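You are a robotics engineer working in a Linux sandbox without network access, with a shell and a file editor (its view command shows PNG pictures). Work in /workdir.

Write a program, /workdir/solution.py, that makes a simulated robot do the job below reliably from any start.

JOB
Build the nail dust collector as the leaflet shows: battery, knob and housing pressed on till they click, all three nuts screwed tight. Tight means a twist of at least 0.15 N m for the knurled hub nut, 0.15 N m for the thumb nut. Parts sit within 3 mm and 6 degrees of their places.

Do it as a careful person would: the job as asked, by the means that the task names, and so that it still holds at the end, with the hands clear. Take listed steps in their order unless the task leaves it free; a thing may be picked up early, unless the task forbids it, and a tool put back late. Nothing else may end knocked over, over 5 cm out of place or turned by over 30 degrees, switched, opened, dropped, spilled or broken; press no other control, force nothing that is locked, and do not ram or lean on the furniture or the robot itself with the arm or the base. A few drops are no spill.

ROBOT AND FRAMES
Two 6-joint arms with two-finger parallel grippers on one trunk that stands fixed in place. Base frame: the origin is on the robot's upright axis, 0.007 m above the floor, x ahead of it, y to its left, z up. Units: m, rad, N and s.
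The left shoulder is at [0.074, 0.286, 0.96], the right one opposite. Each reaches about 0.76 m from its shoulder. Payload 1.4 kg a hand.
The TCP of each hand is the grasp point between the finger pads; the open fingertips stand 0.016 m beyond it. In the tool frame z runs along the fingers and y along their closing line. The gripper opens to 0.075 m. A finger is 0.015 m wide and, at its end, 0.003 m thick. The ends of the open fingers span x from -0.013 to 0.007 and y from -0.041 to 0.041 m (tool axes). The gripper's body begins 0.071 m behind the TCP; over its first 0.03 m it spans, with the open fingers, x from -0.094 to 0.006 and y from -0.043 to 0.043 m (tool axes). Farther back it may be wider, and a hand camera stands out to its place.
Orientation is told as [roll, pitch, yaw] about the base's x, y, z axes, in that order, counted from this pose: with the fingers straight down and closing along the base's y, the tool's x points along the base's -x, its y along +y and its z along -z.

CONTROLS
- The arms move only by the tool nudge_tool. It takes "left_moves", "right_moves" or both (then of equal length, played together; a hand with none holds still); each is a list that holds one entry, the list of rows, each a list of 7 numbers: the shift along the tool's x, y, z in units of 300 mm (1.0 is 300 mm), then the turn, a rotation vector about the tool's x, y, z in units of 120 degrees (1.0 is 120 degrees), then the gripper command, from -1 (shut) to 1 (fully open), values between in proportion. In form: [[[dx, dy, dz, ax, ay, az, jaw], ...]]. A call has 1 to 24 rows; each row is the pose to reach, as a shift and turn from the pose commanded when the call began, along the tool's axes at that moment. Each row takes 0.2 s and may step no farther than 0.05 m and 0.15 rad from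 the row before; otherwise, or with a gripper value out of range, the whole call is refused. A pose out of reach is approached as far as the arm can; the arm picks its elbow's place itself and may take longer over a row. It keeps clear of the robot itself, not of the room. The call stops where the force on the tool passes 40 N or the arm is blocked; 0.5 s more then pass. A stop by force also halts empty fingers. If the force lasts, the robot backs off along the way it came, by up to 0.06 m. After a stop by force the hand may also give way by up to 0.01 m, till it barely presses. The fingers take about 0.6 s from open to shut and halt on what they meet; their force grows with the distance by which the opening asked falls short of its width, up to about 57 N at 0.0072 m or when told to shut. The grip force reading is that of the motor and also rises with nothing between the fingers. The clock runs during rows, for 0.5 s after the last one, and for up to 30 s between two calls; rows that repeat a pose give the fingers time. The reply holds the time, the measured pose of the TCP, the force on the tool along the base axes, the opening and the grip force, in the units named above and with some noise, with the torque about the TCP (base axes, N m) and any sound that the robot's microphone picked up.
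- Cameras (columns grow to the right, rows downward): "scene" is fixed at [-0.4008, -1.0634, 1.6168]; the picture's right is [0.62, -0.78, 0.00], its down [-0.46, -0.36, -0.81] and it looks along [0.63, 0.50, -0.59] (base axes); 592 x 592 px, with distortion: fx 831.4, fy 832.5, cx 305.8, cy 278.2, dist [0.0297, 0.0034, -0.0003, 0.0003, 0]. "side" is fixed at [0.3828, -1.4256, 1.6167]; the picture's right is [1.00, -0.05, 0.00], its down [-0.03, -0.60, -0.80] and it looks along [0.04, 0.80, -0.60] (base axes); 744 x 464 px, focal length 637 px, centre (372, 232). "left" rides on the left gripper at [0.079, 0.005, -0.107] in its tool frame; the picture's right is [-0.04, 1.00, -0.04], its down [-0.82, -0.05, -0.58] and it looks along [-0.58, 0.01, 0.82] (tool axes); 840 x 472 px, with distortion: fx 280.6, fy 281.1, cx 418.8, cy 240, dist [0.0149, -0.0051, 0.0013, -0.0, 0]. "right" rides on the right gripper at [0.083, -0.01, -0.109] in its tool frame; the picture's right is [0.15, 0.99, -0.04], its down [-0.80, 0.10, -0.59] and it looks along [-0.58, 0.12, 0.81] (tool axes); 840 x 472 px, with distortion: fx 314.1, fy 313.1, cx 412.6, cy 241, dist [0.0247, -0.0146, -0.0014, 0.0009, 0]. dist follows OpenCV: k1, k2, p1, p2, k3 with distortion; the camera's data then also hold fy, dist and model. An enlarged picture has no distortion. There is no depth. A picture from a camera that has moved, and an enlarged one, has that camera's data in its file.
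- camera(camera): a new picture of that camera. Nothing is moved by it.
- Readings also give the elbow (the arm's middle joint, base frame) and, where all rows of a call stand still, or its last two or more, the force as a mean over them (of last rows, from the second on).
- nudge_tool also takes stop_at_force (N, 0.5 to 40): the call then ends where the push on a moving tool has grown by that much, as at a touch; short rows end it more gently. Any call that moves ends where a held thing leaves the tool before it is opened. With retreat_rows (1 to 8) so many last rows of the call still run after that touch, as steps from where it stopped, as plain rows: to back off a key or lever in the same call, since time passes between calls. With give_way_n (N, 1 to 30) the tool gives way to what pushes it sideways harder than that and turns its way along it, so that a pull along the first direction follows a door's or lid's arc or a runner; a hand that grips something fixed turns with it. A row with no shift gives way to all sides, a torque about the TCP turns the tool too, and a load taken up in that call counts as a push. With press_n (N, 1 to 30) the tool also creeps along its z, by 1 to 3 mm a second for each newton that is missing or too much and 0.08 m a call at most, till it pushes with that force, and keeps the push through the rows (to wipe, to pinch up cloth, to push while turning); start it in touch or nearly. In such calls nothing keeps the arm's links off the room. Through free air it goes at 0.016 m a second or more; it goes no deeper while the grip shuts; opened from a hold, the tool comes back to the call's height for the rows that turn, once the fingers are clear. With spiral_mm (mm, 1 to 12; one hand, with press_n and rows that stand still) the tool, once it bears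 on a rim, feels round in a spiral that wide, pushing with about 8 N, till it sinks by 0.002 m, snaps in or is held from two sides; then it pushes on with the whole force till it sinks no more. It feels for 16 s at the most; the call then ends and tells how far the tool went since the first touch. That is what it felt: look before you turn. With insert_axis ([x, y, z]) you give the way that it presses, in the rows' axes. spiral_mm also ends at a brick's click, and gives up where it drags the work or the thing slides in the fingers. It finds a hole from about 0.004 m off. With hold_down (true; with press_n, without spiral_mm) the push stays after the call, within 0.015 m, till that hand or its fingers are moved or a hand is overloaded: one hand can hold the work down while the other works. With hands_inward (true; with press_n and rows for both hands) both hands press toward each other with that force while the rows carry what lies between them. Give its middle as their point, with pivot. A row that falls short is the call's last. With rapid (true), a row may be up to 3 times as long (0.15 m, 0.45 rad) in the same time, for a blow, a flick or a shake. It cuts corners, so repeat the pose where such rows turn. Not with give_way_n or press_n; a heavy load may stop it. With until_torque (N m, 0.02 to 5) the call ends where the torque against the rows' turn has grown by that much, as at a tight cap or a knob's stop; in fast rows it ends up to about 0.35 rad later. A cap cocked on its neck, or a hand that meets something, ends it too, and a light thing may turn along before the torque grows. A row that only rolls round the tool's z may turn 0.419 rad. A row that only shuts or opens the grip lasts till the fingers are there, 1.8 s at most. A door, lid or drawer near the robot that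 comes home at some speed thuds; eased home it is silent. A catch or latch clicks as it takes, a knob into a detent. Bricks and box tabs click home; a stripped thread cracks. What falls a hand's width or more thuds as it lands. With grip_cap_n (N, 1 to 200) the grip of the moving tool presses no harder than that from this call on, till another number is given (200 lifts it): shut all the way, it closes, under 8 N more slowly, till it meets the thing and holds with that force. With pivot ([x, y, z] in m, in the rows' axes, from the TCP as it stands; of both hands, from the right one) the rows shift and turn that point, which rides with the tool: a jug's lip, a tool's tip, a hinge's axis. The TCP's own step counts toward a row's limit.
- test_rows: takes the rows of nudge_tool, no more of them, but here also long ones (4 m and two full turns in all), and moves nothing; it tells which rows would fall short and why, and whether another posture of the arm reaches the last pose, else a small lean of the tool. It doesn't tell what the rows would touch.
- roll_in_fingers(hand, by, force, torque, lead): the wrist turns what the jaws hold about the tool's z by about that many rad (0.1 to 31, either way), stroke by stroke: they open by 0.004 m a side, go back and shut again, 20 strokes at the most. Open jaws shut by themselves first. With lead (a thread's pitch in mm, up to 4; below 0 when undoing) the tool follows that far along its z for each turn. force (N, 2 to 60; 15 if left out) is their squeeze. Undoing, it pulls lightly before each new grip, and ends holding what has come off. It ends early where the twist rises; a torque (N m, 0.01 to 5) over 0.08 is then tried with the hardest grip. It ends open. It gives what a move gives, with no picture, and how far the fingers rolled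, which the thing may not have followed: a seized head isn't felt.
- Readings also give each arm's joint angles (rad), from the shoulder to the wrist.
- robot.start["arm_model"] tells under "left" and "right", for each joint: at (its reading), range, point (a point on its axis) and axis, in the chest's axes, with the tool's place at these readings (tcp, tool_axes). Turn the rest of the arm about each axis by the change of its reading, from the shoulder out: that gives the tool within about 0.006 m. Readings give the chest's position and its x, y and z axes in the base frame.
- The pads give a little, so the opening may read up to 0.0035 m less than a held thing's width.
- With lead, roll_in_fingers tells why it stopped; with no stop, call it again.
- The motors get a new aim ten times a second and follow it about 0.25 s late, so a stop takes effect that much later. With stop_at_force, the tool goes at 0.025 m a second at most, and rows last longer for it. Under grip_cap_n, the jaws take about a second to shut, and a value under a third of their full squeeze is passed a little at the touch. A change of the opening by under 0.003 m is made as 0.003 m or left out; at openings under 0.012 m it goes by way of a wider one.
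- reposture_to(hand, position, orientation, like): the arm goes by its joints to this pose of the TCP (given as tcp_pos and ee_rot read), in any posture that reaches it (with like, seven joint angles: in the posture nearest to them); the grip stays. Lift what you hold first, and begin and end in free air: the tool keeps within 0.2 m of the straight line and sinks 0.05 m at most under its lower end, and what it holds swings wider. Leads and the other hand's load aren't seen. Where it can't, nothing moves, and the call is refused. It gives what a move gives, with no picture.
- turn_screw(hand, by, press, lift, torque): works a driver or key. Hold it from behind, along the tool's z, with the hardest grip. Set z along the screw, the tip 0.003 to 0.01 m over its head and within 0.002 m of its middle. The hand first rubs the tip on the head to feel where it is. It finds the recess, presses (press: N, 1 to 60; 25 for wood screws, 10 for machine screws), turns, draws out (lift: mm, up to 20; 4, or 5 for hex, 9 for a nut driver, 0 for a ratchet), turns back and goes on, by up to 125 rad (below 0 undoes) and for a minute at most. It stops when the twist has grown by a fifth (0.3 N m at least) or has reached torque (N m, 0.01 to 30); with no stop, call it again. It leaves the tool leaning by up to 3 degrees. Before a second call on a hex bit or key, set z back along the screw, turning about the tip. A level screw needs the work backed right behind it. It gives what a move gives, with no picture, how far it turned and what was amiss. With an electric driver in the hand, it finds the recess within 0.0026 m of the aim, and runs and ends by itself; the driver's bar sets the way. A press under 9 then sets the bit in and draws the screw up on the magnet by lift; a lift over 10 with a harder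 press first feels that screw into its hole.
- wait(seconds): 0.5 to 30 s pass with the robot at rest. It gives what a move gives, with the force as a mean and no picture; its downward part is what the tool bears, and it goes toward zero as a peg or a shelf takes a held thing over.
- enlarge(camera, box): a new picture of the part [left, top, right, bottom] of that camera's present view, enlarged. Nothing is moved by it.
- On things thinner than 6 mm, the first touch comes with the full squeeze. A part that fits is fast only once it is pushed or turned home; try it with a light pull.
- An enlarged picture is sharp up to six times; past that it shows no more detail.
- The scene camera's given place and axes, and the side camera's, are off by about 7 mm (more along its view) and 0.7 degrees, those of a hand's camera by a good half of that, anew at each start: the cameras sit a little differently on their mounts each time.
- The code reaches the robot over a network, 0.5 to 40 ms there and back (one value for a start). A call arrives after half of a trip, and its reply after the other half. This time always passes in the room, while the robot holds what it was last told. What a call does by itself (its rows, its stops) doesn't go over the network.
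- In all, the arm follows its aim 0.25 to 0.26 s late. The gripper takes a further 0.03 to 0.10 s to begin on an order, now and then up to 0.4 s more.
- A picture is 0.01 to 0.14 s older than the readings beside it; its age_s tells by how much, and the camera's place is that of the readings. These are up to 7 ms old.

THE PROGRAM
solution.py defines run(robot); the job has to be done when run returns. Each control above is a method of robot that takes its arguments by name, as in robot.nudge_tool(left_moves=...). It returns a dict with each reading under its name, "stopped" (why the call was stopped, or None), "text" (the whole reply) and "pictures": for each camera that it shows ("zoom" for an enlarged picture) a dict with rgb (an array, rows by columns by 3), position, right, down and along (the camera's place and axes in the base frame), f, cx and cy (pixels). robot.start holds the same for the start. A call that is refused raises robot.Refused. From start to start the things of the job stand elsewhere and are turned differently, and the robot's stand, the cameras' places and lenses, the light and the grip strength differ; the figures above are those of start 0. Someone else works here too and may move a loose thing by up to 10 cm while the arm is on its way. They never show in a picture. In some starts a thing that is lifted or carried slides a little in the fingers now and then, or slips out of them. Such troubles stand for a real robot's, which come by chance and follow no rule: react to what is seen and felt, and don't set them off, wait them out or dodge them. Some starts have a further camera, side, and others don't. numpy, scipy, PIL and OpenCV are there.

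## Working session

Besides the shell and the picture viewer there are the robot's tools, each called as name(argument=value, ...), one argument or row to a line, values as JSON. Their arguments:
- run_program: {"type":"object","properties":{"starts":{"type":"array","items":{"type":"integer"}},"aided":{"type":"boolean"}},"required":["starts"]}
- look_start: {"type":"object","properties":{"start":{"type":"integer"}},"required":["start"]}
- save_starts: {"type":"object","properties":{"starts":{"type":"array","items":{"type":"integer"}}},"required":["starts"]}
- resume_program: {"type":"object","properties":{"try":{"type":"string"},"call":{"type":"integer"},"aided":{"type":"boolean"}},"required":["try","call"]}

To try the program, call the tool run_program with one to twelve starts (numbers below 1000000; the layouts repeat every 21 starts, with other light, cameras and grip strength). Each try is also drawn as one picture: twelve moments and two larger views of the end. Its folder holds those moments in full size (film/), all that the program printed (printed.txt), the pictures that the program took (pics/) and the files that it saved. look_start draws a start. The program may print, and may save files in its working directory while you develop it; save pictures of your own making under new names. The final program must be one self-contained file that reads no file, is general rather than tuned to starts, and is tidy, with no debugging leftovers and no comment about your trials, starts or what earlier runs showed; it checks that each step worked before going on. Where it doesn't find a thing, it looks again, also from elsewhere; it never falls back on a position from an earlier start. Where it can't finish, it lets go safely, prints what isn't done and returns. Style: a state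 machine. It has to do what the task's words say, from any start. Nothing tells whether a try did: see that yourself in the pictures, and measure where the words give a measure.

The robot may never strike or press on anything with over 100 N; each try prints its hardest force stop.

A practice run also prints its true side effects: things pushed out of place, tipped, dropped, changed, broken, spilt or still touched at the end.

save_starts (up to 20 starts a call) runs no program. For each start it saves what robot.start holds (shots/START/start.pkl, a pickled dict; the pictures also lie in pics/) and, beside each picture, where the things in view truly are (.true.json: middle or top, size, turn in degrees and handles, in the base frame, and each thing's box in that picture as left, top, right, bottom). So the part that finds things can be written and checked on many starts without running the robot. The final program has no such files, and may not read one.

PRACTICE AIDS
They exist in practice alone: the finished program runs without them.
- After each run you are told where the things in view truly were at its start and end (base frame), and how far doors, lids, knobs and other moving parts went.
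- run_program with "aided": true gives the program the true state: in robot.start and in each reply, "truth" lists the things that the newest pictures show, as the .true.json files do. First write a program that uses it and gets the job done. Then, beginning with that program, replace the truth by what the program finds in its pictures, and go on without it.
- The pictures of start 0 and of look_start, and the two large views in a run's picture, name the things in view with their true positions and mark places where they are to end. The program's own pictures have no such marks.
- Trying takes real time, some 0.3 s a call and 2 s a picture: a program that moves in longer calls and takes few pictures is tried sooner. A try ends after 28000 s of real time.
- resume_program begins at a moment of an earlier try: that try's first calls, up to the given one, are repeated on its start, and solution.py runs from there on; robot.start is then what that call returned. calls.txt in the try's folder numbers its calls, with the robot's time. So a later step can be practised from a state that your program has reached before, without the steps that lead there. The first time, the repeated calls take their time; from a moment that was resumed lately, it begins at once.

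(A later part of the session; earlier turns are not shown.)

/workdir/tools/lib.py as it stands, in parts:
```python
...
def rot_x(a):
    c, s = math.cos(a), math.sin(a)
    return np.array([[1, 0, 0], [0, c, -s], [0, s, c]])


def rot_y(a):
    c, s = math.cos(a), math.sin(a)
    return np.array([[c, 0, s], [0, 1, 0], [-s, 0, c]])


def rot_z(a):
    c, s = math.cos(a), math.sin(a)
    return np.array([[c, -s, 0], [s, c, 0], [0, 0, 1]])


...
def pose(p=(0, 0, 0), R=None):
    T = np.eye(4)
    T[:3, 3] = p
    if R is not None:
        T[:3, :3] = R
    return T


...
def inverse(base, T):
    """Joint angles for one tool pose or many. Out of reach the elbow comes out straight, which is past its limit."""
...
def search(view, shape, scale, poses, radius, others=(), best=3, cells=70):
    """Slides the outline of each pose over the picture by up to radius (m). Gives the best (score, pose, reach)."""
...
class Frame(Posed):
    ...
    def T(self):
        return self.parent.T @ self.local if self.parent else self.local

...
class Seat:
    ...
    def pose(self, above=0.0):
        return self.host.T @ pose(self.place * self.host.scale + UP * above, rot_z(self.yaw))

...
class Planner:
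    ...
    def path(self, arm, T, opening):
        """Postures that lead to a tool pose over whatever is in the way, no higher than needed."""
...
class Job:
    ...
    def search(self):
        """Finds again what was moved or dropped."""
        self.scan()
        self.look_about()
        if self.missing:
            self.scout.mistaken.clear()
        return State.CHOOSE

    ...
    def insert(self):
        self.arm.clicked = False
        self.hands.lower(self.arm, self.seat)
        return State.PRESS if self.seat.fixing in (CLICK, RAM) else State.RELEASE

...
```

```bash
cd /workdir && cat src/45_motion.py src/55_world.py
```

```text
# ---------------------------------------------------------------- moving an arm

class Setback(Exception):
    """A step did not go as planned."""


class Arm(Posed):
    """An arm's readings and commands. T is where its tool is believed to be in truth."""
    OFFSET = np.array([20, 20, 20, 25, 25, 50]) * 1e-3
    SLACK = np.array([2.5, 1.2, 1.5, 4, 4, 6]) * 1e-3
    SAG = np.array([3, 4, 12]) * 1e-3
    SLACK_TRAVEL = np.array([0.01, 0.1, 0.1, 0.05, 0.02, 0.02])

    def __init__(self, robot, belief, side):
        self.robot, self.belief, self.side = robot, belief, side
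        self.sign = 1 if side == "right" else -1
        chest, model = np.array(robot.start["chest position"]), robot.start["arm_model"][side]
        self.base = chest + (0.06, -0.3 * self.sign, 0.0)
        self.faults = np.zeros(15)
        self.states = belief.enlist(self, np.concatenate([self.OFFSET, self.SLACK, self.SAG]))
        self.q, self.force, self.opening, self.load, self.clicked = None, np.zeros(3), FULL_OPENING, None, False
        self.read(robot.start)
        U, _, V = np.linalg.svd(np.array(model["tool_axes"]).T)
        self.note(pose(chest + model["tcp"], U @ V))
        self.aim = self.reading
        self.camera = Camera(belief, side, robot.start["pictures"][side], self)

    def read(self, reply):
        roll, pitch, yaw = reply[self.side + "_ee_rot"]
        self.note(pose(reply[self.side + "_tcp_pos"], rot_z(yaw) @ rot_y(pitch) @ rot_x(roll) @ rot_y(math.pi)))
        self.width = reply[self.side + "_gripper_width"]
        self.clicked |= any(sound in str(reply.get("heard")) for sound in ("snap", "click"))
        before, self.force = self.force, np.array(reply[self.side + "_contact_force"])
        self.doubt(max(0.0, norm(self.force - before) - 3) / 4)

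    def doubt(self, times):
        """The joints may have given way by so many times their slack."""
        slack = self.states[6:12]
        self.belief.P[slack, slack] += (times * self.SLACK) ** 2

    def note(self, reading):
        """Takes a new reading of the tool's pose. What was known of the joints' slack fades as they move."""
        q = inverse(self.base, reading)
        if self.q is not None:
            moved = np.abs(q - self.q)
            kept = np.exp(-(moved + 0.1 * moved.max()) / self.SLACK_TRAVEL)
            slack, P = self.states[6:12], self.belief.P
            self.faults[6:12] *= kept
            P[slack] *= kept[:, None]
            P[:, slack] *= kept
            P[slack, slack] += (1 - kept ** 2) * self.SLACK ** 2
        self.reading, self.q = reading, q
        self.effect = self.fault_effect(q)
        self.correct(0.0)

    def fault_effect(self, q):
        """How offsets, slack and sag under the arm's own weight add to the joint angles."""
        _, points, axes = forward(self.base, q)
        middles = [(points[1] + points[2]) / 2, (points[2] + points[3]) / 2, points[4] + 0.04 * axes[5]]
        weights = [-14.4 * UP, -9.6 * UP, -14.4 * UP]
        effect = np.hstack([np.eye(6), np.eye(6), np.zeros((6, 3))])
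        for i in range(3):
            effect[i + 1, 12 + i] = np.cross(middles[i:] - points[i + 1], weights[i:]).sum(0) @ axes[1]
        return effect

    def correct(self, change):
        self.faults += change
        self.true_q = self.q + self.effect @ self.faults
        self.T = forward(self.base, self.true_q)[0]

    def jacobian(self):
        T, points, axes = forward(self.base, self.true_q)
        J = np.zeros((6, Belief.SIZE))
        J[:, self.states] = np.vstack([np.cross(axes, T[:3, 3] - points).T, axes.T]) @ self.effect
        return J

    def within_reach(self, T):
        q = inverse(self.base, T)
        return T if leeway(q) > 0 else forward(self.base, np.clip(q, JOINT_LOW, JOINT_HIGH))[0]

    def aims_for(self, postures):
        """The commands that lead the arm, which is now in free air, through these true joint angles."""
        lag = inverse(self.base, self.aim) - self.q
        return [forward(self.base, q + lag - self.fault_effect(q) @ self.faults)[0] for q in postures]

    def play(self, aims, opening=None, pace=0.045, **options):
        """Commands these poses one after the other, by pace (m) a row. Tells why it was stopped, if it was."""
        self.opening = self.opening if opening is None else min(opening, FULL_OPENING)
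        aims = dense([self.aim] + [self.within_reach(aim) for aim in aims], pace)
        for first in range(0, len(aims), 18):
            steps = [inv(self.aim) @ aim for aim in aims[first:first + 18]]
            rows = [[*(S[:3, 3] / 0.3), *(rot_log(S[:3, :3]) / (120 * DEG)), 2 * self.opening / FULL_OPENING - 1]
                    for S in steps]
            reply = self.robot.nudge_tool(**{self.side + "_moves": [np.array(rows).tolist()]}, **options)
            self.read(reply)
            self.aim = self.reading if reply["stopped"] else aims[first + len(steps) - 1]
            if reply["stopped"]:
                return reply["stopped"]
        return None

    def move(self, aims, opening=None, pace=0.045):
        stopped = self.play(aims, opening, pace)
        if stopped:
            raise Setback(f"the {self.side} arm was stopped: {stopped}")

    def rise(self, dz, pace=0.015):
        self.move([raised(self.aim, dz)], pace=pace)

    def relax(self, dz=0.0):
        """Ends whatever push the tool gives, and rises by so much."""
        self.move([raised(self.reading, dz)] * 2, pace=0.006)

    def go(self, T, gain=1.0, pace=0.01):
        """Moves the tool straight towards a true pose, and lets it come to rest."""
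        self.move([nudged(self.aim, gap(T, self.T) * gain)] * 3, pace=pace)

    def jaws(self, opening):
        if self.play([self.aim] * (3 if opening else 1), opening):
            self.play([self.aim] * 2, opening)

    def set_gap(self, opening):
        """Closes the fingers to just this opening. They may overshoot, and then need time or a new run-up."""
        for attempt in range(4):
            if attempt:
                self.jaws(opening + (6 + attempt) * MM)
            settled = any(not self.play([self.aim] * 12, opening) for _ in range(4))
            if settled and -0.3 * MM < self.width - opening < 0.9 * MM:
                return


def dense(poses, pace=0.045):
    """The poses after the first, with as many between them as the rows' limits need."""
    rows = []
    for A, B in zip(poses, poses[1:]):
        d = gap(B, A)
        count = int(max(norm(d[:3]) / pace, norm(d[3:]) / 0.145)) + 1
        rows += [nudged(A, d * (k + 1) / count) for k in range(count)]
    return rows


# ---------------------------------------------------------------- the robot and the table

class World:
    FIT_ERROR, SQUASHED_FIT_ERROR = spread((0.12, 0.12, 0.5), 0.25), spread((0.15, 0.15, 15), 2)

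    def __init__(self, robot):
        self.robot, self.belief = robot, Belief()
        self.left, self.right = self.arms = [Arm(robot, self.belief, side) for side in ("left", "right")]
        self.fixed = [Camera(self.belief, name, robot.start["pictures"][name])
                      for name in ("scene", "side") if name in robot.start["pictures"]]
        self.table = Frame(self.belief, None, pose((0, 0, self.right.base[2] - 0.22)), spread((0, 0, 15), 0))
        self.things = [Thing(self.belief, kind) for kind in KIT for _ in range(kind.count)]
        self.chassis, self.boards = self.all(CHASSIS)[0], []

    def all(self, kind):
        return [thing for thing in self.things if thing.kind is kind]

    def loose(self):
        """The parts that lie about."""
        return [thing for thing in self.things if thing.known and not thing.seat and thing.kind not in (CHASSIS, LEAFLET)]

    def bodies(self, but=()):
        """What is known to stand on the table."""
        things = [thing for thing in self.things if (self.chassis if thing.seat else thing).known]
        return [thing.body() for thing in things + self.boards if thing not in but]

    def lose(self, thing):
        """Gives a thing up for lost. The chassis will be sought with all that is built on it."""
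        thing.known = bool(thing.seat)
        if thing is self.chassis:
            whole = Shape(0)
            for part in [thing] + [part for part in self.things if part.seat]:
                T = part.seen_from(thing)
                whole.add(part.kind.shape, pose(T[:3, 3] / (thing.scale * MM), T[:3, :3]))
            thing.shape = whole.done()
        raise Setback(f"the {thing.name} is not where it was expected")

    def cast(self, eye, points, but=()):
        """Where rays from the eye first meet a known thing on their way to the points."""
        share = np.ones(len(points))
        for shape, scale, T in self.bodies(but):
            share = np.minimum(share, shape.hits(apply(inv(T), eye) / scale, apply(inv(T), points) / scale).min(0))
        return eye + (points - eye) * share[:, None]

    def ground(self, points, but=()):
        """The heights of what lies under the points."""
        points = points * (1, 1, 0) + UP * self.table.T[2, 3]
        return self.cast(points.mean(0) + 20 * UP, points, but)[:, 2]

    def rest(self, thing):
        """Takes it that a thing lies on what is under it."""
        if thing.kind.flip is not None and thing.T[2, 2] < 0:
            thing.local = thing.local @ pose(thing.kind.flip[:3, 3] * thing.scale, thing.kind.flip[:3, :3])
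        thing.attach(self.table)
        T, corners = thing.local, thing.corners()
        around = np.vstack([thing.middle, corners + unit((corners - thing.middle) * (1, 1, 0)) * 8 * MM])
        under = self.ground(around, [thing]) if self.boards else self.table.T[2, 3] + np.array([0, Board.THICKNESS])
        uneven = np.ptp(under) / MM
        level = pose(T[:3, 3] + UP * (np.median(under) - corners[:, 2].min()), rot_exp(np.cross(T[:3, 2], UP)) @ T[:3, :3])
        sway = 1e3 if lean(T) > 12 * DEG else 0.3 + uneven / 4
        thing.pin(level, spread((1e4, 1e4, 1 + 0.6 * uneven), (sway, sway, 1e3)))

    def occluders(self, camera, but=()):
        hands = [(hand_shape(round(arm.width / MM), arm.camera is not camera), 1.0, arm.T) for arm in self.arms]
        back = inv(camera.T)
        return [(shape, scale, back @ T) for shape, scale, T in self.bodies(but) + hands]

    def snap(self, camera, points, margin):
        """An enlarged picture of the points with a margin (m) round them, or None if they are out of view."""
        points, whole = apply(inv(camera.T), points), camera.whole
        points = points[points[:, 2] > 0.03]
        if not len(points):
            return None
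        uv, pad = whole.project(points), whole.f * margin / points[:, 2:]
        low, high = np.maximum((uv - pad).min(0), 0), np.minimum((uv + pad).max(0), whole.size)
        if np.any(high - low < 4):
            return None
        half = whole.size * min(1.0, max(np.max((high - low) / whole.size), 1 / 6)) / 2
        middle = np.clip((low + high) / 2, half, whole.size - half)
        return self.picture(camera, [*(middle - half), *(middle + half)])

    def picture(self, camera, box=None):
        box = np.rint(box or [0, 0, *camera.whole.size]).astype(int).tolist()
        picture = self.robot.enlarge(camera=camera.name, box=box)["pictures"]["zoom"]
        if camera.parent:
            camera.parent.note(camera_pose(picture) @ inv(camera.given))
        return View(picture)

    def expect(self, camera, frame):
        """A frame's believed pose in a camera's frame, how that hangs on the state, and its covariance."""
        expected, H = frame.seen_from(camera), frame.jacobian_from(camera)
        if frame.scaled:
            H[:3, self.belief.states[0]] -= expected[:3, 3]
        return expected, H, H @ self.belief.P @ H.T + np.diag(spread(0.5, 0.4) ** 2)

    def accept(self, camera, frame, fit):
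        _, H, _ = self.expect(camera, frame)
        before, ray = self.belief.scale, unit(fit.T[:3, 3])
        axes = twice(rot_exp(np.cross(UP, ray)))
        squashed = any(arm.load is frame and frame.kind is DAMPER for arm in self.arms)
        error = (self.SQUASHED_FIT_ERROR if squashed else self.FIT_ERROR) * np.repeat([max(1.0, norm(fit.T[:3, 3]) / 0.2), 1.0], 3)
        soften = np.linalg.inv(np.eye(6) + fit.information @ axes @ np.diag(error ** 2) @ axes.T)

        def residual():
            size = self.belief.scale / before if frame.scaled else 1.0
            return gap(pose(fit.T[:3, 3] * size, fit.T[:3, :3]), frame.seen_from(camera))

        self.belief.update(H, soften @ fit.information, residual, soften @ fit.pull)

    @staticmethod
    def match(view, shape, scale, expected, covariance, others):
        """The best fit of a shape near where it is expected."""
        middle = apply(expected, shape.middle * scale)
        L, across = lever(middle - expected[:3, 3]), np.eye(3) - np.outer(unit(middle), unit(middle))
        radius = 3 * math.sqrt(np.linalg.eigvalsh(across @ (L @ covariance @ L.T)[:3, :3] @ across)[-1])
        fits = [Fit(view, shape, scale, expected, expected, covariance, others,
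                    min(30.0, max(8.0, min(radius, 3 * MM) * view.f / middle[2])))]
        if fits[0].score < 0.8 or radius > 4 * MM:
            telling = np.eye(3) - np.outer(expected[:3, 2], expected[:3, 2]) * (shape.extent < 0.02)
            variances, axes = np.linalg.eigh(telling @ covariance[3:, 3:] @ telling)
            step = max(4 * DEG, 2.5 * MM / shape.extent)
            count = min(4, int(2.5 * math.sqrt(variances[-1]) / step + 0.5))
            poses = [pose(middle, rot_exp(axes[:, -1] * k * step)) @ shifted(expected, -middle) for k in range(-count, count + 1)]
            fits += [Fit(view, shape, scale, start, expected, covariance, others, reach)
                     for _, start, reach in search(view, shape, scale, poses, radius + 3 * MM, others, 2)]
        for fit in fits:
            d = gap(fit.T, expected)
            fit.surprise = d @ np.linalg.solve(covariance, d)
        return max(fits, key=lambda fit: fit.score - 0.002 * fit.surprise)

    def sight(self, camera, view, thing, least=0.0):
        """Learns from a view where a thing is, if it shows it there with at least this score."""
        expected, _, covariance = self.expect(camera, thing)
        if not view or apply(expected, thing.shape.middle)[2] < 0.03:
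            return False
        fit = self.match(view, thing.shape, thing.scale, expected, covariance, self.occluders(camera, [thing]))
        thing.fit = fit
        if fit.score < max(least, thing.kind.least_score) or (fit.share < 0.12 and fit.count < 60) or fit.surprise > 60:
            return False
        self.accept(camera, thing, fit)
        thing.score = fit.score
        return True

    def sight_load(self, arm, view, slip):
        """Sees that the held thing is there. Its pose is changed only if it plainly has slid between the fingers."""
        thing, camera, certain = arm.load, arm.camera, self.belief.P.copy()
        if not view:
            return False
        T = thing.seen_from(camera)
        still = Fit(view, thing.shape, thing.scale, T, T, np.diag(spread(0.03, 0.03) ** 2), self.occluders(camera, [thing]), 4)
        thing.still = still
        if still.score > 0.9 * thing.score:
            return True
        thing.loosen(slip * spread((2, 0.15, 2), (0.4, 7, 0.4)), PINCH)
        if self.sight(camera, view, thing, still.score + 0.1):
            return True
        self.belief.P = certain
        return still.score > 0.6 * thing.score

    def look(self, camera, thing):
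        return self.sight(camera, self.snap(camera, thing.corners(), 0.02), thing)

    def find_fingers(self, arm):
        """Learns how a hand's camera sits from where it sees the fingers."""
        shape = hand_shape(round(arm.width / MM, 1), body=False, fine=True)
        view = self.snap(arm.camera, apply(arm.T, shape.corners[shape.corners[:, 2] > -0.02]), 0.02)
        expected, _, covariance = self.expect(arm.camera, arm)
        fit = self.match(view, shape, 1.0, expected, covariance, [])
        arm.fit = fit
        if fit.score > 0.5:
            self.accept(arm.camera, arm, fit)
        return fit.score > 0.5
```

```bash
cd /workdir && ./lg 021_167 960 1230 'STATE|CALL|SETB|fit' | cut -c1-100 | awk 'NR%2==0 || /STATE/' | tail -50; python tools/show.py 021_start167 2 700 446 446r
```

```text
961 p378  STATE grasp thumb nut 
967 p380  STATE carry thumb nut thumb nut right cost 0.6 seat r 0.28 tilt 7 w 21 
968 p380  STATE insert thumb nut 
969 p381  fit [-0.9 -2.6 35.8 -13.8 -0.7 0.3] lag [-0.5 -1.9 -0.5] F [-2.2 -1. -0.2] 
973 p383  fit [-1.1 -0.2 16. -0.1 4.4 -0.] lag [0.3 -1.5 0.1] F [1.5 0.7 0.5] 
977 p385  fit [1.7 0.3 18.5 2.2 -4.8 -0.] lag [-0.5 -1.2 -1.1] F [-1.7 0.7 -0.9] 
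981 p387  fit [0.3 -0. 15.1 0.2 -1.9 0.] lag [0.5 -1.6 -1.5] F [-0.2 -0.1 1.3] 
985 p389  fit [-0.1 -0.6 9.8 -2. -0.4 0.] lag [0.8 -1. -2.1] F [0.2 -1.2 1.3] 
987 p390  STATE release thumb nut 
992 p391  STATE check thumb nut 
992 p391  STATE choose thumb nut scale 1.004 cpu 102 real 1953 
992 p391  STATE screw thumb nut 
1003 p393  fit [0.3 -0.3 7.1 -1.1 -5.7 0.] lag [0.6 -2.3 -0.3] F [3.2 1.3 -0.1] 
1013 p395  fit [0.4 -0.4 6.7 0.5 -7.8 0.] lag [0.7 -1.6 0.4] F [2.2 1.5 0.2] 
1029 p397  fit [0.4 -0.5 5.7 1.4 -8.3 0.] lag [0.4 -1.6 0.3] F [2.1 0.4 -0.1] 
1045 p399  fit [0.5 -0.5 4.4 1.8 -8.8 0.] lag [0.9 -2. 0.4] F [0.1 1.3 -0.2] 
1061 p401  fit [0.4 -0.6 3.3 2.1 -8.6 -0.] lag [1.1 -1.3 -0.5] F [2.9 2.2 -0.4] 
1077 p403  fit [0.4 -0.6 2.1 2.2 -8.1 -0.] lag [0.7 -1.1 -0.2] F [1.5 0.5 -0.7] 
1088 p404  CALL nudge_tool | stopped in row 18 (right hand): the torque grew by the amount asked; th
1094 p406  fit [0.4 -0.6 1.1 2.3 -6.8 -0.] lag [0.2 1.2 1.1] F [2. 1.1 0.4] 
1099 p407  CALL nudge_tool | stopped in row 3 (right hand): the torque grew by the amount asked; the
1102 p407  STATE choose thumb nut scale 1.005 cpu 109 real 2485 
1102 p407  STATE approach thumb nut thumb nut right cost 5.1 seat r 0.37 tilt 28 w 23 
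1107 p409  STATE grasp thumb nut 
1113 p411  STATE carry thumb nut thumb nut right cost 4.4 seat r 0.38 tilt 27 w 20 
1114 p411  STATE insert thumb nut 
1115 p412  fit [-1.4 0.7 33.9 2.8 0.6 -0.] lag [0.8 -2.5 0.1] F [0.4 -0.3 -0.1] 
1119 p414  fit [-0.7 -0.8 13.9 -2.5 2.3 0.] lag [1.4 -1.7 0.2] F [0.2 -0.8 0.] 
1123 p416  fit [-1. -0.9 9.7 -4.7 4.9 0.1] lag [2.9 -1.1 -1.4] F [-2.5 0. 3.6] 
1125 p417  STATE release thumb nut 
1130 p418  STATE check thumb nut 
1130 p418  STATE choose thumb nut scale 1.005 cpu 111 real 2546 
1130 p418  STATE screw thumb nut 
1138 p420  fit [-0. -0.3 8.9 1.4 0.5 -0.] lag [0.7 -1. 1.] F [5.7 0.1 -1.3] 
1150 p422  fit [-0.1 -0.5 8.2 1.1 -0.4 -0.] lag [0.6 -1.8 -0.1] F [-2.8 0. 0.1] 
1162 p424  fit [-0.1 -0.6 7.7 0.2 -0.9 -0.] lag [-0.3 -1.4 -0.2] F [-2.6 -0.5 -0.4] 
1174 p426  fit [-0.1 -0.7 7.2 -0.7 -1.4 0.] lag [0.2 -1.6 -0.8] F [-3.6 0.2 -0.3] 
1186 p428  fit [-0.2 -0.8 6.6 -1.2 -2. 0.] lag [0.9 -0.9 0.1] F [-3.4 -0.1 -0.1] 
1198 p430  fit [-0.2 -0.8 6. -1.7 -2.2 0.] lag [0.5 -1.2 -0.3] F [-2.2 -0.2 0.1] 
1210 p432  fit [-0.2 -0.9 5.4 -2. -2.3 0.] lag [0.2 -1. -0.2] F [-3.2 0.1 -0.1] 
1222 p434  fit [-0.2 -1. 4.8 -2.6 -2.6 0.] lag [0.6 -0.6 -0.1] F [-3.9 -0.4 0.3] 
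```

View /tmp/m.png

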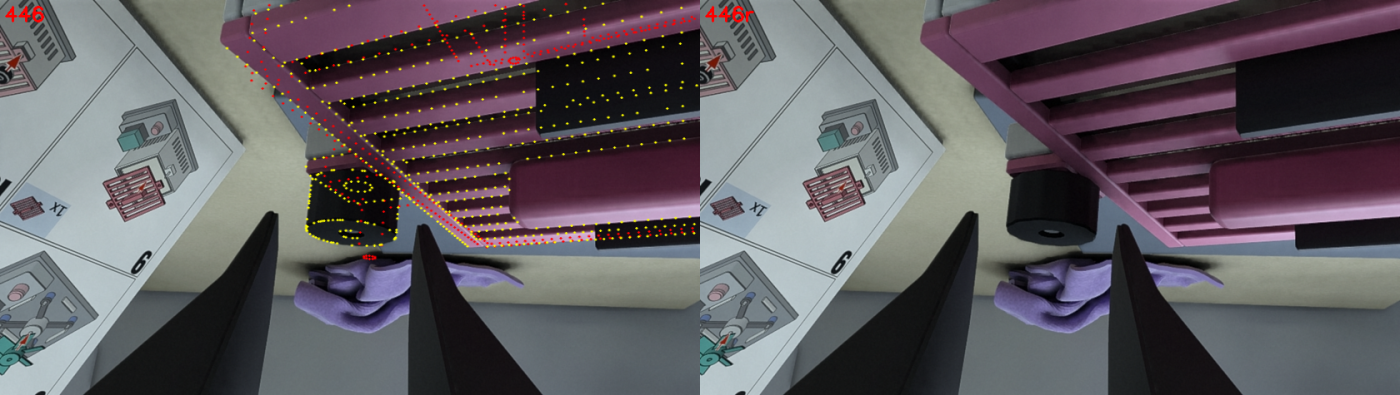

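```bash
cd /workdir && ./lg 021_167 1110 1292 'sight' | cut -c1-130 | awk 'NR<22 || NR>130' | head -60; for s in 149 154 155 158 161 164 167; do echo $s; grep -B6 'STATE \(choose\|finish\)' runs/021_start$s/my.txt | grep -B3 'torque grew' | grep ' fit' | cut -c1-90; done
```

```text
1113 p411  sight r thumb nut ok 0.88 sh 0.74 su 2 [-1.4 0. 0.5 -4.8 -4.9 0.9] err [8.5 2.9 -0.3] tilt 1/1 
1115 p412  sight r housing NO 0.16 sh 0.11 su 13 [0. 0. 0. 0. 0. 0.] err [4.6 7.3 -1.1] tilt 1/0 
1115 p412  sight r grille ok 0.86 sh 0.23 su 1 [-0.4 1.3 0.6 -1.1 -1. 3.] err [4.9 7.6 -1.7] tilt 0/0 
1115 p412  sight r chassis NO 0.00 sh 0.00 su 0 [0. 0. 0. 0. 0. 0.] err [4.9 7.2 -1.6] tilt 0/0 
1117 p413  sight r housing NO 0.00 sh 0.00 su 0 [0. 0. 0. 0. 0. 0.] err [4.6 7.7 -1.] tilt 1/0 
1117 p413  sight r grille ok 0.87 sh 0.28 su 1 [-0.1 0. 0.4 -1. -1.4 -0.1] err [4.8 7.5 -1.7] tilt 0/0 
1117 p413  sight r chassis NO 0.00 sh 0.00 su 0 [0. 0. 0. 0. 0. 0.] err [4.9 7.1 -1.6] tilt 0/0 
1119 p414  sight r housing NO 0.00 sh 0.00 su 0 [0. 0. 0. 0. 0. 0.] err [4.6 7.7 -1.] tilt 1/0 
1119 p414  sight r grille ok 0.87 sh 0.29 su 0 [-0.3 0.1 0. -0.8 -1.6 -0.3] err [4.7 7.4 -1.7] tilt 0/0 
1119 p414  sight r chassis NO 0.00 sh 0.00 su 0 [0. 0. 0. 0. 0. 0.] err [4.8 7. -1.6] tilt 0/0 
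1121 p415  sight r housing NO 0.00 sh 0.00 su 0 [0. 0. 0. 0. 0. 0.] err [4.5 7.6 -1.] tilt 1/0 
1121 p415  sight r grille ok 0.88 sh 0.30 su 0 [-0. 0.3 0.1 -0.8 -0.4 -0.3] err [4.6 7.5 -1.7] tilt 0/0 
1121 p415  sight r chassis NO 0.00 sh 0.00 su 0 [0. 0. 0. 0. 0. 0.] err [4.7 7.1 -1.6] tilt 0/0 
1123 p416  sight r housing NO 0.00 sh 0.00 su 0 [0. 0. 0. 0. 0. 0.] err [4.4 7.7 -1.] tilt 1/0 
1123 p416  sight r grille ok 0.88 sh 0.30 su 1 [0.1 0.3 0.2 -0.7 0.1 -0.2] err [4.5 7.5 -1.7] tilt 0/0 
1123 p416  sight r chassis NO 0.00 sh 0.00 su 0 [0. 0. 0. 0. 0. 0.] err [4.6 7.2 -1.6] tilt 0/0 
1125 p417  sight r housing NO 0.00 sh 0.00 su 0 [0. 0. 0. 0. 0. 0.] err [4.3 7.7 -1.] tilt 1/0 
1125 p417  sight r grille ok 0.88 sh 0.30 su 2 [0.3 0.1 0.5 -0.6 0.7 -0.1] err [4.5 7.5 -1.7] tilt 0/0 
1125 p417  sight r chassis NO 0.00 sh 0.00 su 0 [0. 0. 0. 0. 0. 0.] err [4.6 7.2 -1.6] tilt 0/0 
1130 p418  sight r housing NO 0.00 sh 0.00 su 0 [0. 0. 0. 0. 0. 0.] err [4.3 7.7 -1.] tilt 1/0 
1130 p418  sight r grille ok 0.88 sh 0.30 su 2 [-1.3 2.2 0.2 -3.3 -3.7 -1.] err [4.5 8.1 -1.7] tilt 0/0 
1280 p445  sight r thumb nut ok 0.74 sh 1.00 su 0 [0.1 -0.1 -0.2 0.9 -0.2 0.8] err [4. 7.4 -1.9] tilt 1/0 
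1286 p446  sight r housing NO 0.29 sh 0.06 su 24 [0. 0. 0. 0. 0. 0.] err [4.7 7.5 -0.7] tilt 1/0 
1286 p446  sight r grille ok 0.82 sh 0.25 su 0 [0.2 0.3 0.2 -4.4 -0.2 -3.7] err [4.8 7.4 -1.5] tilt 0/0 
1286 p446  sight r chassis NO 0.00 sh 0.00 su 0 [0. 0. 0. 0. 0. 0.] err [4.6 6.9 -1.3] tilt 0/0 
1286 p446  sight r thumb nut ok 0.86 sh 1.00 su 1 [0.2 -0.2 -0.4 1.8 -0.3 1.3] err [3.7 7.4 -1.8] tilt 1/0 
1292 p447  sight r housing NO 0.00 sh 0.00 su 0 [0. 0. 0. 0. 0. 0.] err [4.4 7.3 -0.7] tilt 1/0 
1292 p447  sight r grille ok 0.79 sh 0.23 su 0 [-0.6 -0.1 0.3 -0.1 -1.3 0.3] err [4.9 7.4 -1.5] tilt 0/0 
1292 p447  sight r chassis NO 0.00 sh 0.00 su 0 [0. 0. 0. 0. 0. 0.] err [4.6 7. -1.3] tilt 0/0 
1292 p447  sight r thumb nut ok 0.73 sh 1.00 su 1 [0.3 -0.2 -0.3 1.7 -0.4 1.7] err [3.9 7.3 -1.8] tilt 1/0 
149
154
155
158
161
164
167
```

```bash
cd /workdir && cat > /tmp/ends.py <<'E'
import glob,re,collections
import numpy as np
R=collections.defaultdict(list)
for f in sorted(glob.glob('/workdir/runs/0[12][0-9]_start*/my.txt')):
    if f<'/workdir/runs/017': continue
    last=None; st=None; first=None
    for l in open(f):
        if '    fit [' in l:
            last=[float(x) for x in l.split('fit [')[1].split(']')[0].split()]
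            if first is None: first=last
        m=re.search(r'STATE (\w+) (thumb nut|hub nut|\w+)',l)
        if m:
            if st and st[0] in('screw','release') and last and m[1]!='recover': R[st].append((round(last[2],1),round(np.hypot(*last[:2]),1)))
            st=(m[1],m[2]); first=None; last=None
for k,v in R.items(): print(k,[a for a,b in v],'\n    lateral',[b for a,b in v].__repr__().replace('np.float64','').replace('(','').replace(')',''))
E
python /tmp/ends.py
```

```text
('release', 'knob') [0.0, 0.3, -0.2, -0.2, -0.3, 0.2, -0.2, -0.4, 0.4, 0.2, -0.2, -0.3, -0.1, 0.0, 0.8, -0.0, 0.3, -0.1] 
    lateral [1.0, 1.0, 0.6, 1.0, 1.0, 1.0, 0.9, 0.9, 1.4, 1.0, 0.8, 0.8, 1.0, 1.1, 1.5, 1.0, 1.3, 0.8]
('release', 'battery') [0.2, -0.0, -0.9, -1.2, -0.9, -1.0, 0.3, -0.9, 0.6, -0.5, -1.1, 0.7, 0.5, 0.7, -0.7, -0.7] 
    lateral [0.6, 0.3, 1.1, 1.5, 0.7, 1.6, 0.8, 1.2, 0.6, 0.8, 1.5, 0.4, 0.7, 0.6, 1.2, 1.1]
('release', 'damper') [14.2, -5.0, -4.1, -3.6, -3.9, -3.3, -0.4, -0.1, -0.7, -0.4, -1.0, -0.2, -0.4, -0.9, -0.5, -0.9, -0.8, -0.7, -0.5, -0.6, -0.5, -0.7, -0.5, -0.9, -0.8, -0.7, -0.7, -1.5, -0.8, -0.6, -0.4, -0.9, -0.7, -0.9, -1.0, -1.6, -0.8, -0.2, -0.9, -0.7, -0.8, -0.2, -0.9, -0.6, -0.6, -0.5, -0.4, -0.6, -1.3, -0.8, -1.0, -1.0, -1.3, -1.2, -1.1, -1.1, -0.8, -0.6, -0.7, -0.7, -0.8, -0.5, -1.0, -0.8] 
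    lateral [4.4, 17.1, 17.1, 13.0, 12.4, 12.0, 0.3, 0.6, 0.3, 0.4, 0.4, 0.6, 0.2, 0.6, 0.9, 0.8, 0.1, 0.4, 0.8, 0.9, 0.2, 0.1, 1.2, 0.7, 0.7, 0.4, 0.5, 0.6, 0.8, 0.4, 0.9, 0.9, 0.5, 0.2, 0.4, 0.4, 0.5, 0.1, 0.2, 0.7, 0.3, 0.7, 0.8, 0.7, 0.5, 1.0, 0.4, 0.3, 0.2, 0.5, 0.4, 0.8, 0.6, 0.4, 0.4, 0.4, 0.6, 0.6, 0.2, 0.9, 0.3, 0.2, 0.3, 0.9]
('release', 'housing') [3.1, 3.2, 3.0, 2.0, 3.1, 2.3, 2.9, 2.3, 3.4, 2.7, 3.1, 2.7] 
    lateral [0.7, 1.4, 1.3, 0.9, 0.8, 1.4, 1.7, 1.6, 1.0, 0.5, 1.6, 1.1]
('release', 'filter') [1.9, 2.1, 1.2, 1.6, 1.2, 2.1, 1.6, 1.8, 1.6, 1.9] 
    lateral [2.4, 1.9, 2.5, 0.9, 1.2, 1.1, 2.4, 2.2, 1.1, 1.1]
('release', 'grille') [0.0, 1.2, 0.7, 0.3, 0.8, 0.7, 0.8, 1.1, 0.8, 0.5] 
    lateral [1.0, 0.9, 0.2, 0.6, 1.2, 0.5, 0.5, 0.8, 1.0, 0.5]
('release', 'thumb nut') [5.7, 6.5, 9.5, 8.5, 6.7, 5.8, 7.8, 7.4, 8.1, 8.9, 7.4, 8.2, 7.9, 6.7, 6.7, 8.0, 5.5, 3.9, 8.2, 9.9] 
    lateral [1.0, 1.7, 1.0, 1.4, 0.9, 1.4, 1.1, 1.2, 1.2, 1.3, 1.0, 1.4, 1.0, 1.3, 0.6, 1.6, 0.2, 7.7, 0.8, 1.0]
('screw', 'thumb nut') [0.9, 0.9, 1.9, 1.6, 1.8, 1.0, 1.0, 1.3, 1.8, 1.8, 1.4, 1.2, 1.3, 0.5, 1.3, 1.3, 0.8, 1.8, 1.0, 2.4] 
    lateral [0.6, 1.6, 0.3, 0.7, 1.9, 0.4, 0.4, 1.8, 0.6, 0.7, 0.6, 1.0, 0.4, 0.3, 0.3, 1.0, 0.6, 1.1, 0.8, 1.5]
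('release', 'motor') [-0.5, -0.8, -0.6, -0.4, -0.4, -0.5, -0.9, -0.7, -0.5, -0.5, -0.8, -0.3, -0.8] 
    lateral [0.7, 0.4, 0.5, 0.5, 0.1, 0.4, 0.4, 0.2, 0.6, 0.6, 0.5, 0.2, 0.4]
('release', 'impeller') [0.3, 0.3, 0.1, 0.3, 0.0, -0.0, 0.4, 0.2, -0.0, 0.3, 0.3, 0.0, -0.1] 
    lateral [0.6, 0.9, 0.1, 0.8, 0.4, 0.0, 1.0, 0.5, 0.3, 0.3, 0.4, 0.4, 0.7]
('release', 'hub nut') [6.0, 7.0, 7.1, 7.7, 7.0, 7.6, 7.7, 7.1, 7.9] 
    lateral [1.0, 0.5, 1.1, 1.1, 0.7, 1.0, 1.5, 1.7, 1.0]
('screw', 'hub nut') [0.3, 1.2, 0.2, 0.4, 0.7, 0.8, 0.5, 0.4, 0.1] 
    lateral [0.4, 0.6, 0.1, 0.2, 0.6, 0.6, 0.8, 0.6, 0.4]
```

```bash
cd /workdir && ./lg 021_149 835 875 'STATE|CALL|SETB|fit|mv' | cut -c1-150 | tail -50; echo; ./lg 021_167 760 775 | cut -c1-150
```

```text
835 p307  fit [0. -1.1 6.8 -16.7 -14.7 0.1] lag [0.1 -1.2 -0.9] F [5.2 0.9 0.4] 
836 p307  mv r 3 F [-4.2 -0.9 -0.3] w 35.4 0.0 z 0.858 
838 p309  fit [-0.4 -0.6 5.5 -5.1 -3.5 0.] lag [-0.6 -2.3 -0.6] F [-4.2 -0.9 -0.3] 
839 p309  mv r 3 F [6.6 1.2 0.2] w 35.4 0.0 z 0.8585 
840 p310  fit [-0.3 -0.9 6.3 -11. -6.1 0.1] lag [1. -1.8 0.2] F [6.6 1.2 0.2] 
841 p310  mv r 3 F [-2.0 -0.4 -0.1] w 35.4 0.0 z 0.8617 
842 p310  mv r 1 F [6.5 -0.3 3.0] w 20.5 52.8 z 0.8616 
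843 p310  mv r 18 F [0.9 -0.5 0.6] w 20.5 53.3 z 0.8578 
844 p310  mv r 1 F [4.3 0.7 4.3] w 20.5 53.4 z 0.8592 
845 p310  mv r 3 F [-1.5 -2.1 -0.6] w 35.4 0.1 z 0.8578 
846 p310  mv r 18 F [2.0 -0.1 0.0] w 35.4 0.0 z 0.8638 
847 p310  mv r 3 F [0.8 0.0 -0.2] w 35.4 0.1 z 0.8616 
849 p312  fit [-0.2 0.2 5.6 -14.5 -13. 0.1] lag [0.2 -1. -1.1] F [0.8 0. -0.2] 
850 p312  mv r 3 F [-3.5 1.0 -0.3] w 35.4 0.1 z 0.8589 
851 p313  fit [-0.2 -0.2 5.1 -16.2 -7.2 0.2] lag [-0.2 -0.3 -0.7] F [-3.5 1. -0.3] 
852 p313  mv r 3 F [-1.3 0.4 -0.6] w 35.4 0.0 z 0.8602 
853 p314  fit [-0.2 -0.5 5.2 -15.9 -5.7 0.1] lag [-0.3 -1. -1.6] F [-1.3 0.4 -0.6] 
854 p314  mv r 3 F [6.2 0.7 -0.1] w 35.4 0.2 z 0.8576 
855 p314  mv r 1 F [3.5 0.0 0.9] w 20.8 52.9 z 0.8569 
856 p314  mv r 18 F [-6.0 -3.4 1.0] w 20.8 52.8 z 0.8546 
857 p314  mv r 1 F [-4.6 -2.4 -0.1] w 20.8 53.3 z 0.8551 
858 p314  mv r 3 F [2.4 0.2 0.4] w 34.8 0.1 z 0.8558 
859 p314  mv r 18 F [-5.8 -0.6 -0.8] w 34.8 0.0 z 0.8623 
860 p314  mv r 3 F [-3.0 0.3 -0.1] w 34.8 0.0 z 0.8628 
862 p316  fit [-0. 0.2 4.9 -19. -8.5 0.2] lag [0. -0.6 -1.9] F [-3. 0.3 -0.1] 
863 p316  mv r 3 F [0.6 1.2 0.1] w 34.8 0.1 z 0.8533 
864 p317  fit [0.4 -0.7 6. -19. -7.6 0.2] lag [-0.7 -1.2 -1.7] F [0.6 1.2 0.1] 
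865 p317  mv r 7 F [-2.1 -3.1 27.2] w 34.8 0.1 z 0.8407 
866 p318  fit [0.3 -0.5 4.7 -16. -3.3 0.1] lag [-22.9 -4.1 -23.3] F [-2.1 -3.1 27.2] 
867 p318  mv r 4 F [0.6 -2.2 15.5] w 34.8 0.2 z 0.8485 
867 p318  CALL nudge_tool | stopped in row 4 (right hand): the force on the tool passed its limit at 45 N (the readings are from after the stop); the 
867 p318  SETBACK screw the right arm was stopped: stopped in row 4 (right hand): the force on the tool passed its limit at 45 N (the readings are fro
867 p318  STATE recover thumb nut 
868 p318  mv r 0 F [0.9 -1.7 16.0] w 34.8 0.0 z 0.8485 
869 p318  mv r 3 F [1.0 -1.9 22.1] w 34.8 0.0 z 0.8451 
870 p318  mv r 3 F [2.2 0.6 1.5] w 43.7 0.1 z 0.852 
870 p318  CALL nudge_tool | None {'right hand out of reach approached as far as the arm can': "row 1 (row 1: the arm can't take that pose from this po
871 p318  mv r 9 F [-5.8 -0.5 -1.0] w 43.7 0.0 z 0.8976 
871 p318  STATE choose thumb nut scale 0.955 cpu 93 real 2213 
871 p318  STATE screw thumb nut 
872 p318  mv r 6 F [3.2 -0.4 -0.4] w 34.8 0.0 z 0.8792 
873 p319  fit [0.3 -0.8 5.6 -15.1 -7.1 0.1] lag [2.4 -0. 0.4] F [3.2 -0.4 -0.4] 
874 p319  mv r 5 F [1.9 0.2 0.2] w 34.8 0.0 z 0.8599 

760 p292  mv r 3 F [-1.7 -0.7 -0.1] w 23.8 0.0 z 0.8843 
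761 p293  sight r housing ok 0.83 sh 0.73 su 4 [-0.3 4.5 -2.9 -11.5 4.5 3.1] err [3. 8. 0.8] tilt 0/0 
762 p293  mv r 4 F [-2.9 -2.6 -0.6] w 23.8 0.1 z 0.846 
763 p294  sight r housing ok 0.81 sh 0.68 su 3 [1.8 1.6 -2.7 -4.4 -0.3 -1.6] err [1.3 9.4 2.3] tilt 0/0 
764 p294  mv r 4 F [1.9 0.9 -0.6] w 23.8 0.1 z 0.8641 
765 p295  sight r housing ok 0.84 sh 0.71 su 1 [-0.4 0.9 -1.2 -3.1 -1.8 -0.3] err [1.2 9.8 3.] tilt 1/0 
766 p295  mv r 3 F [-1.7 -1.8 -0.7] w 23.8 0.1 z 0.868 
767 p296  sight r housing ok 0.85 sh 0.72 su 1 [1.3 1.3 0.5 -0.1 1.3 -2.7] err [0.8 11.2 2.4] tilt 1/0 
768 p296  mv r 3 F [-1.9 -1.3 -0.5] w 23.8 0.0 z 0.8528 
768 p296  STATE grasp housing 
769 p296  mv r 7 F [-5.3 -4.8 28.5] w 23.2 0.0 z 0.8368 
770 p297  sight r housing ok 0.90 sh 0.55 su 2 [0.8 0.3 6.6 2.1 3.9 3.3] err [1. 11.3 2.2] tilt 1/0 
771 p297  mv r 6 F [2.4 0.6 15.0] w 23.8 0.0 z 0.8398 
771 p297  CALL nudge_tool | stopped in row 4 (right hand): the force on the tool passed its limit at 47 N (the readings are from after the stop); the 
771 p297  SETBACK grasp the right arm was stopped: stopped in row 4 (right hand): the force on the tool passed its limit at 47 N (the readings are fro
771 p297  STATE recover housing 
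772 p297  mv r 0 F [0.7 0.3 14.4] w 23.8 0.0 z 0.8398 
773 p297  mv r 2 F [1.3 0.9 13.6] w 23.8 0.1 z 0.8398 
774 p297  mv r 3 F [-0.4 -1.8 15.9] w 32.4 0.0 z 0.84 
775 p297  mv r 9 F [-4.6 -1.8 -0.7] w 32.8 0.0 z 0.8973 
775 p297  STATE choose housing scale 1.007 cpu 78 real 1561 
775 p297  STATE approach housing housing right cost 1.6 seat r 0.58 tilt 14 w 8 
```

```bash
cd /workdir && cat src/10_arm.py tools/rlog.py && cat > /tmp/j.py <<'E'
import sys; sys.path.insert(0,'/workdir/tools')
from lib import *
import pickle
np.set_printoptions(precision=3,suppress=True,linewidth=200)
def load(r):
    f=open(f'/workdir/runs/{r}/log.pkl','rb'); L=[]
    while True:
        try: L.append(pickle.load(f))
        except EOFError: return L
if __name__=='__main__':
    L=load(sys.argv[1]); a,b=int(sys.argv[2]),int(sys.argv[3]); side=sys.argv[4] if len(sys.argv)>4 else 'right'
    base=np.array(L[0][2]['chest position'])+(0.06,-0.3 if side=='right' else .3,0)
    for i in range(a,b+1):
        n,kw,r=L[i]
        if 'time' not in r: continue
        ro,p,y=r[side+'_ee_rot']; T=pose(r[side+'_tcp_pos'],rot_z(y)@rot_y(p)@rot_x(ro)@rot_y(math.pi))
        rows=np.array(kw.get(side+'_moves',[[[0]*7]])[0])
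        print(i,T[:3,3],np.array(r[side+'_joint angles']),inverse(base,T),'cmd',(T[:3,:3]@rows[-1,:3]*300).round(1),(rows[-1,3:6]*120).round(1))
E
python /tmp/j.py 021_start149 850 872; python /tmp/j.py 021_start167 758 772
```

```text
# ---------------------------------------------------------------- arm kinematics

SHOULDER_OUT, UPPER_ARM, FOREARM, ELBOW_CRANK, WRIST_LINK = 0.02, 0.264, 0.25224, 0.24017, 0.074
WRIST_TO_TCP = np.array([0.044, 0.0, 0.1663])
JOINT_LOW = np.array([-2.58, -1.53, 0.40, -1.53, -1.53, -2.05])
JOINT_HIGH = np.array([2.58, 2.05, 3.05, 1.53, 1.53, 2.05])


def forward(base, q):
    """Tool pose, and a point and the axis of every joint."""
    R1 = rot_z(q[0])
    R2 = R1 @ rot_y(q[1])
    R3 = R1 @ rot_y(q[1] + q[2] - ELBOW_CRANK)
    R4 = R1 @ rot_y(q[1] + q[2] + q[3])
    R6 = R4 @ rot_x(q[4]) @ rot_z(q[5])
    p2 = base + R1[:, 0] * SHOULDER_OUT
    p3 = p2 + R2[:, 2] * UPPER_ARM
    p4 = p3 + R3[:, 2] * FOREARM
    p5 = p4 + R4[:, 2] * WRIST_LINK
    axes = np.array([UP, R1[:, 1], R1[:, 1], R1[:, 1], R4[:, 0], R6[:, 2]])
    return pose(p5 + R6 @ WRIST_TO_TCP, R6), np.array([base, p2, p3, p4, p5, p5]), axes


def inverse(base, T):
    """Joint angles for one tool pose or many. Out of reach the elbow comes out straight, which is past its limit."""
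    R = T[..., :3, :3]
    x, y, height = np.moveaxis(T[..., :3, 3] - R @ WRIST_TO_TCP - base, -1, 0)
    swing = np.arctan2(y, x)
    c, s = np.cos(swing)[..., None], np.sin(swing)[..., None]
    ahead, aside = c * R[..., 0, :] + s * R[..., 1, :], c * R[..., 1, :] - s * R[..., 0, :]
    pitch = np.arctan2(ahead[..., 2], R[..., 2, 2]) % (2 * math.pi)
    r, z = np.hypot(x, y) - SHOULDER_OUT - WRIST_LINK * np.sin(pitch), height - WRIST_LINK * np.cos(pitch)
    bend = np.arccos(np.clip((r * r + z * z - UPPER_ARM ** 2 - FOREARM ** 2) / (2 * UPPER_ARM * FOREARM), -1, 1))
    shoulder = np.arctan2(r, z) - np.arctan2(FOREARM * np.sin(bend), UPPER_ARM + FOREARM * np.cos(bend))
    elbow = bend + ELBOW_CRANK
    return np.stack([swing, shoulder, elbow, pitch - shoulder - elbow,
                     -np.arcsin(np.clip(aside[..., 2], -1, 1)), np.arctan2(aside[..., 0], aside[..., 1])], -1)


def leeway(q):
    return np.minimum(q - JOINT_LOW, JOINT_HIGH - q).min(-1)
import pickle,glob,cv2,numpy as np,os
def load(d):
    """list of (name,kw,reply); picture dicts get 'file' and the last readings as 'read'."""
    if not os.path.isdir(d): d='/workdir/runs/'+d
    L=[];f=open(d+'/log.pkl','rb')
    while 1:
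        try:L.append(pickle.load(f))
        except Exception:break
    files=[x for x in sorted(glob.glob(d+'/pics/*.png'),key=lambda x:int(os.path.basename(x).split('_')[0]))]
    first=[x for x in files if os.path.basename(x).startswith('000_')]; files=[x for x in files if x not in first]
    n=sum(len(r['pictures']) for _,_,r in L[1:])
    files=files[max(0,len(files)-n):]
    k=0;last=L[0][2]
    for i,(n,kw,r) in enumerate(L):
        if 'time' in r: last=r
        for c,p in r['pictures'].items():
            if i==0: p['file']=d+f'/pics/000_{c}.png'; p['cam']=c
            else: p['file']=files[k] if k<len(files) else None;k+=1; p['cam']=kw.get('camera',c)
            p['read']=last; p['i']=i
    return L
def pic(L,i): return list(L[i][2]['pictures'].values())[0]
def byname(d):
    D={}
    for l in open('/workdir/runs/'+d+('/my.txt' if os.path.exists('/workdir/runs/'+d+'/my.txt') else '/printed.txt')):
        w=l.split('[')[0].split()
        if w and w[0].isdigit(): D.setdefault(' '.join(w[1:]) if '[' in l else w[1],[]).append(int(w[0]))
    return D
850 [ 0.578 -0.191  0.859] [ 0.168  1.148  0.     0.525  1.358  1.189 -1.368] [ 0.167  1.148  0.525  1.357 -0.381 -1.368] cmd [ 3.8  0.  -3. ] [ 0.   0.1 -1.2]
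852 [ 0.579 -0.187  0.86 ] [ 0.175  1.131  0.     0.555  1.332  1.194 -1.37 ] [ 0.175  1.133  0.551  1.334 -0.377 -1.369] cmd [0.8 2.9 0.6] [ 0.4 -0.1 -0.7]
854 [ 0.577 -0.185  0.858] [ 0.176  1.141  0.     0.545  1.346  1.189 -1.375] [ 0.177  1.146  0.535  1.351 -0.382 -1.376] cmd [-1.2  1.4 -0.6] [-0.4 -0.2 -0.1]
855 [ 0.578 -0.186  0.857] [ 0.175  1.131  0.     0.567  1.326  1.189 -1.377] [ 0.175  1.133  0.563  1.33  -0.382 -1.376] cmd [0. 0. 0.] [-0.  0.  0.]
856 [ 0.574 -0.177  0.855] [0.255 1.    0.    0.833 1.089 1.862 1.094] [0.254 1.    0.832 1.089 0.292 1.093] cmd [ 6.5 -4.9 -0.6] [ 49.8  -1.1 130.1]
857 [ 0.576 -0.175  0.855] [0.258 1.052 0.    0.726 1.185 1.883 1.243] [0.258 1.052 0.728 1.184 0.313 1.243] cmd [ 0.6  0.2 -0.3] [ 2.8 -0.   7.3]
858 [ 0.576 -0.176  0.856] [0.26  1.044 0.    0.74  1.176 1.892 1.241] [0.26  1.043 0.742 1.175 0.321 1.242] cmd [0. 0. 0.] [-0. -0. -0.]
859 [ 0.577 -0.185  0.862] [ 0.182  1.002  0.     0.799  1.114  1.223 -1.082] [ 0.18   1.001  0.801  1.114 -0.347 -1.083] cmd [5.4 4.8 5.1] [ -46.8    0.8 -122.9]
860 [ 0.578 -0.186  0.863] [ 0.176  1.115  0.     0.576  1.323  1.19  -1.368] [ 0.176  1.114  0.577  1.324 -0.38  -1.368] cmd [ 1.4  0.1 -0.5] [ -5.5   0.1 -14.3]
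863 [ 0.578 -0.184  0.853] [ 0.178  1.218  0.     0.407  1.428  1.185 -1.407] [ 0.178  1.223  0.398  1.434 -0.387 -1.408] cmd [-1.   1.  -9.1] [-2.2  0.1 -1.3]
865 [ 0.573 -0.181  0.841] [ 0.18   1.276  0.     0.344  1.463  1.168 -1.37 ] [ 0.18   1.284  0.327  1.473 -0.403 -1.37 ] cmd [-27.7   1.6 -33.2] [-7.5  0.9  2.8]
867 [ 0.577 -0.18   0.849] [ 0.185  1.248  0.     0.368  1.447  1.178 -1.408] [ 0.185  1.238  0.387  1.436 -0.393 -1.407] cmd [ -7.6   0.1 -16.9] [-3.1  1.8 -1.4]
868 [ 0.577 -0.18   0.849] [ 0.185  1.248  0.     0.368  1.447  1.178 -1.408] [ 0.185  1.249  0.367  1.448 -0.392 -1.409] cmd [0. 0. 0.] [0 0 0]
869 [ 0.573 -0.181  0.845] [ 0.183  1.216  0.     0.445  1.412  1.178 -1.408] [ 0.183  1.218  0.441  1.416 -0.393 -1.411] cmd [-6.6 -1.4 -8.5] [-1.8  0.3  0.6]
870 [ 0.579 -0.181  0.852] [ 0.182  1.215  0.     0.421  1.412  1.176 -1.408] [ 0.181  1.214  0.423  1.411 -0.394 -1.408] cmd [0. 0. 0.] [-0. -0.  0.]
871 [ 0.573 -0.181  0.898] [ 0.183  0.902  0.     0.853  1.162  1.178 -1.405] [ 0.184  0.904  0.851  1.163 -0.391 -1.405] cmd [-1.  -0.2 71.1] [ 7.2 -1.2 -3. ]
872 [ 0.578 -0.182  0.879] [ 0.075  1.084  0.     0.639  1.3    0.843 -1.428] [ 0.075  1.087  0.632  1.304 -0.728 -1.428] cmd [  4.2   3.5 -18.3] [ -4.5 -17.9   7. ]
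758 [ 0.212 -0.392  1.04 ] [-0.543 -0.367  0.     1.866  1.41   1.576  0.012] [-0.542 -0.367  1.865  1.412  0.007  0.013] cmd [0. 0. 0.] [0 0 0]
759 [ 0.473 -0.036  0.889] [0.567 1.112 0.    0.471 1.492 1.765 0.857] [0.567 1.11  0.476 1.489 0.194 0.856] cmd [ 154.9  400.5 -184.6] [  1.2   1.5 -15. ]
760 [ 0.472 -0.037  0.884] [0.567 1.124 0.    0.468 1.494 1.765 0.86 ] [0.567 1.128 0.459 1.501 0.195 0.862] cmd [-0.6 -0.4 -4.3] [ 0.4  0.3 -0.1]
762 [ 0.472 -0.04   0.846] [0.562 1.223 0.    0.429 1.494 1.761 0.859] [0.562 1.226 0.425 1.498 0.191 0.858] cmd [ -3.8  -3.8 -38.1] [ 2.2  2.7 -0.7]
764 [ 0.482 -0.031  0.864] [0.562 1.187 0.    0.424 1.459 1.749 0.853] [0.562 1.187 0.422 1.461 0.18  0.853] cmd [ 9.7  8.5 20.8] [-3.9 -2.7  0.6]
766 [ 0.483 -0.03   0.868] [0.564 1.166 0.    0.45  1.44  1.754 0.853] [0.564 1.165 0.449 1.442 0.183 0.854] cmd [0.7 1.2 2.3] [-0.2 -0.5  0.1]
768 [ 0.474 -0.035  0.853] [0.564 1.189 0.    0.471 1.457 1.751 0.852] [0.563 1.187 0.47  1.457 0.179 0.852] cmd [-10.5  -5.5 -14.3] [ 2.7  2.3 -0.7]
769 [ 0.475 -0.033  0.837] [0.567 1.082 0.    0.737 1.251 1.754 0.841] [0.568 1.084 0.732 1.255 0.183 0.842] cmd [ 18.6  13.8 -34.7] [-4.7 -4.2  1.3]
771 [ 0.474 -0.034  0.84 ] [0.564 1.084 0.    0.723 1.271 1.744 0.833] [0.564 1.084 0.721 1.272 0.173 0.832] cmd [ 15.1   9.5 -30.6] [-2.6 -2.2  1.8]
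772 [ 0.474 -0.034  0.84 ] [0.564 1.084 0.    0.723 1.271 1.744 0.833] [0.564 1.085 0.72  1.273 0.173 0.831] cmd [0. 0. 0.] [0 0 0]
```

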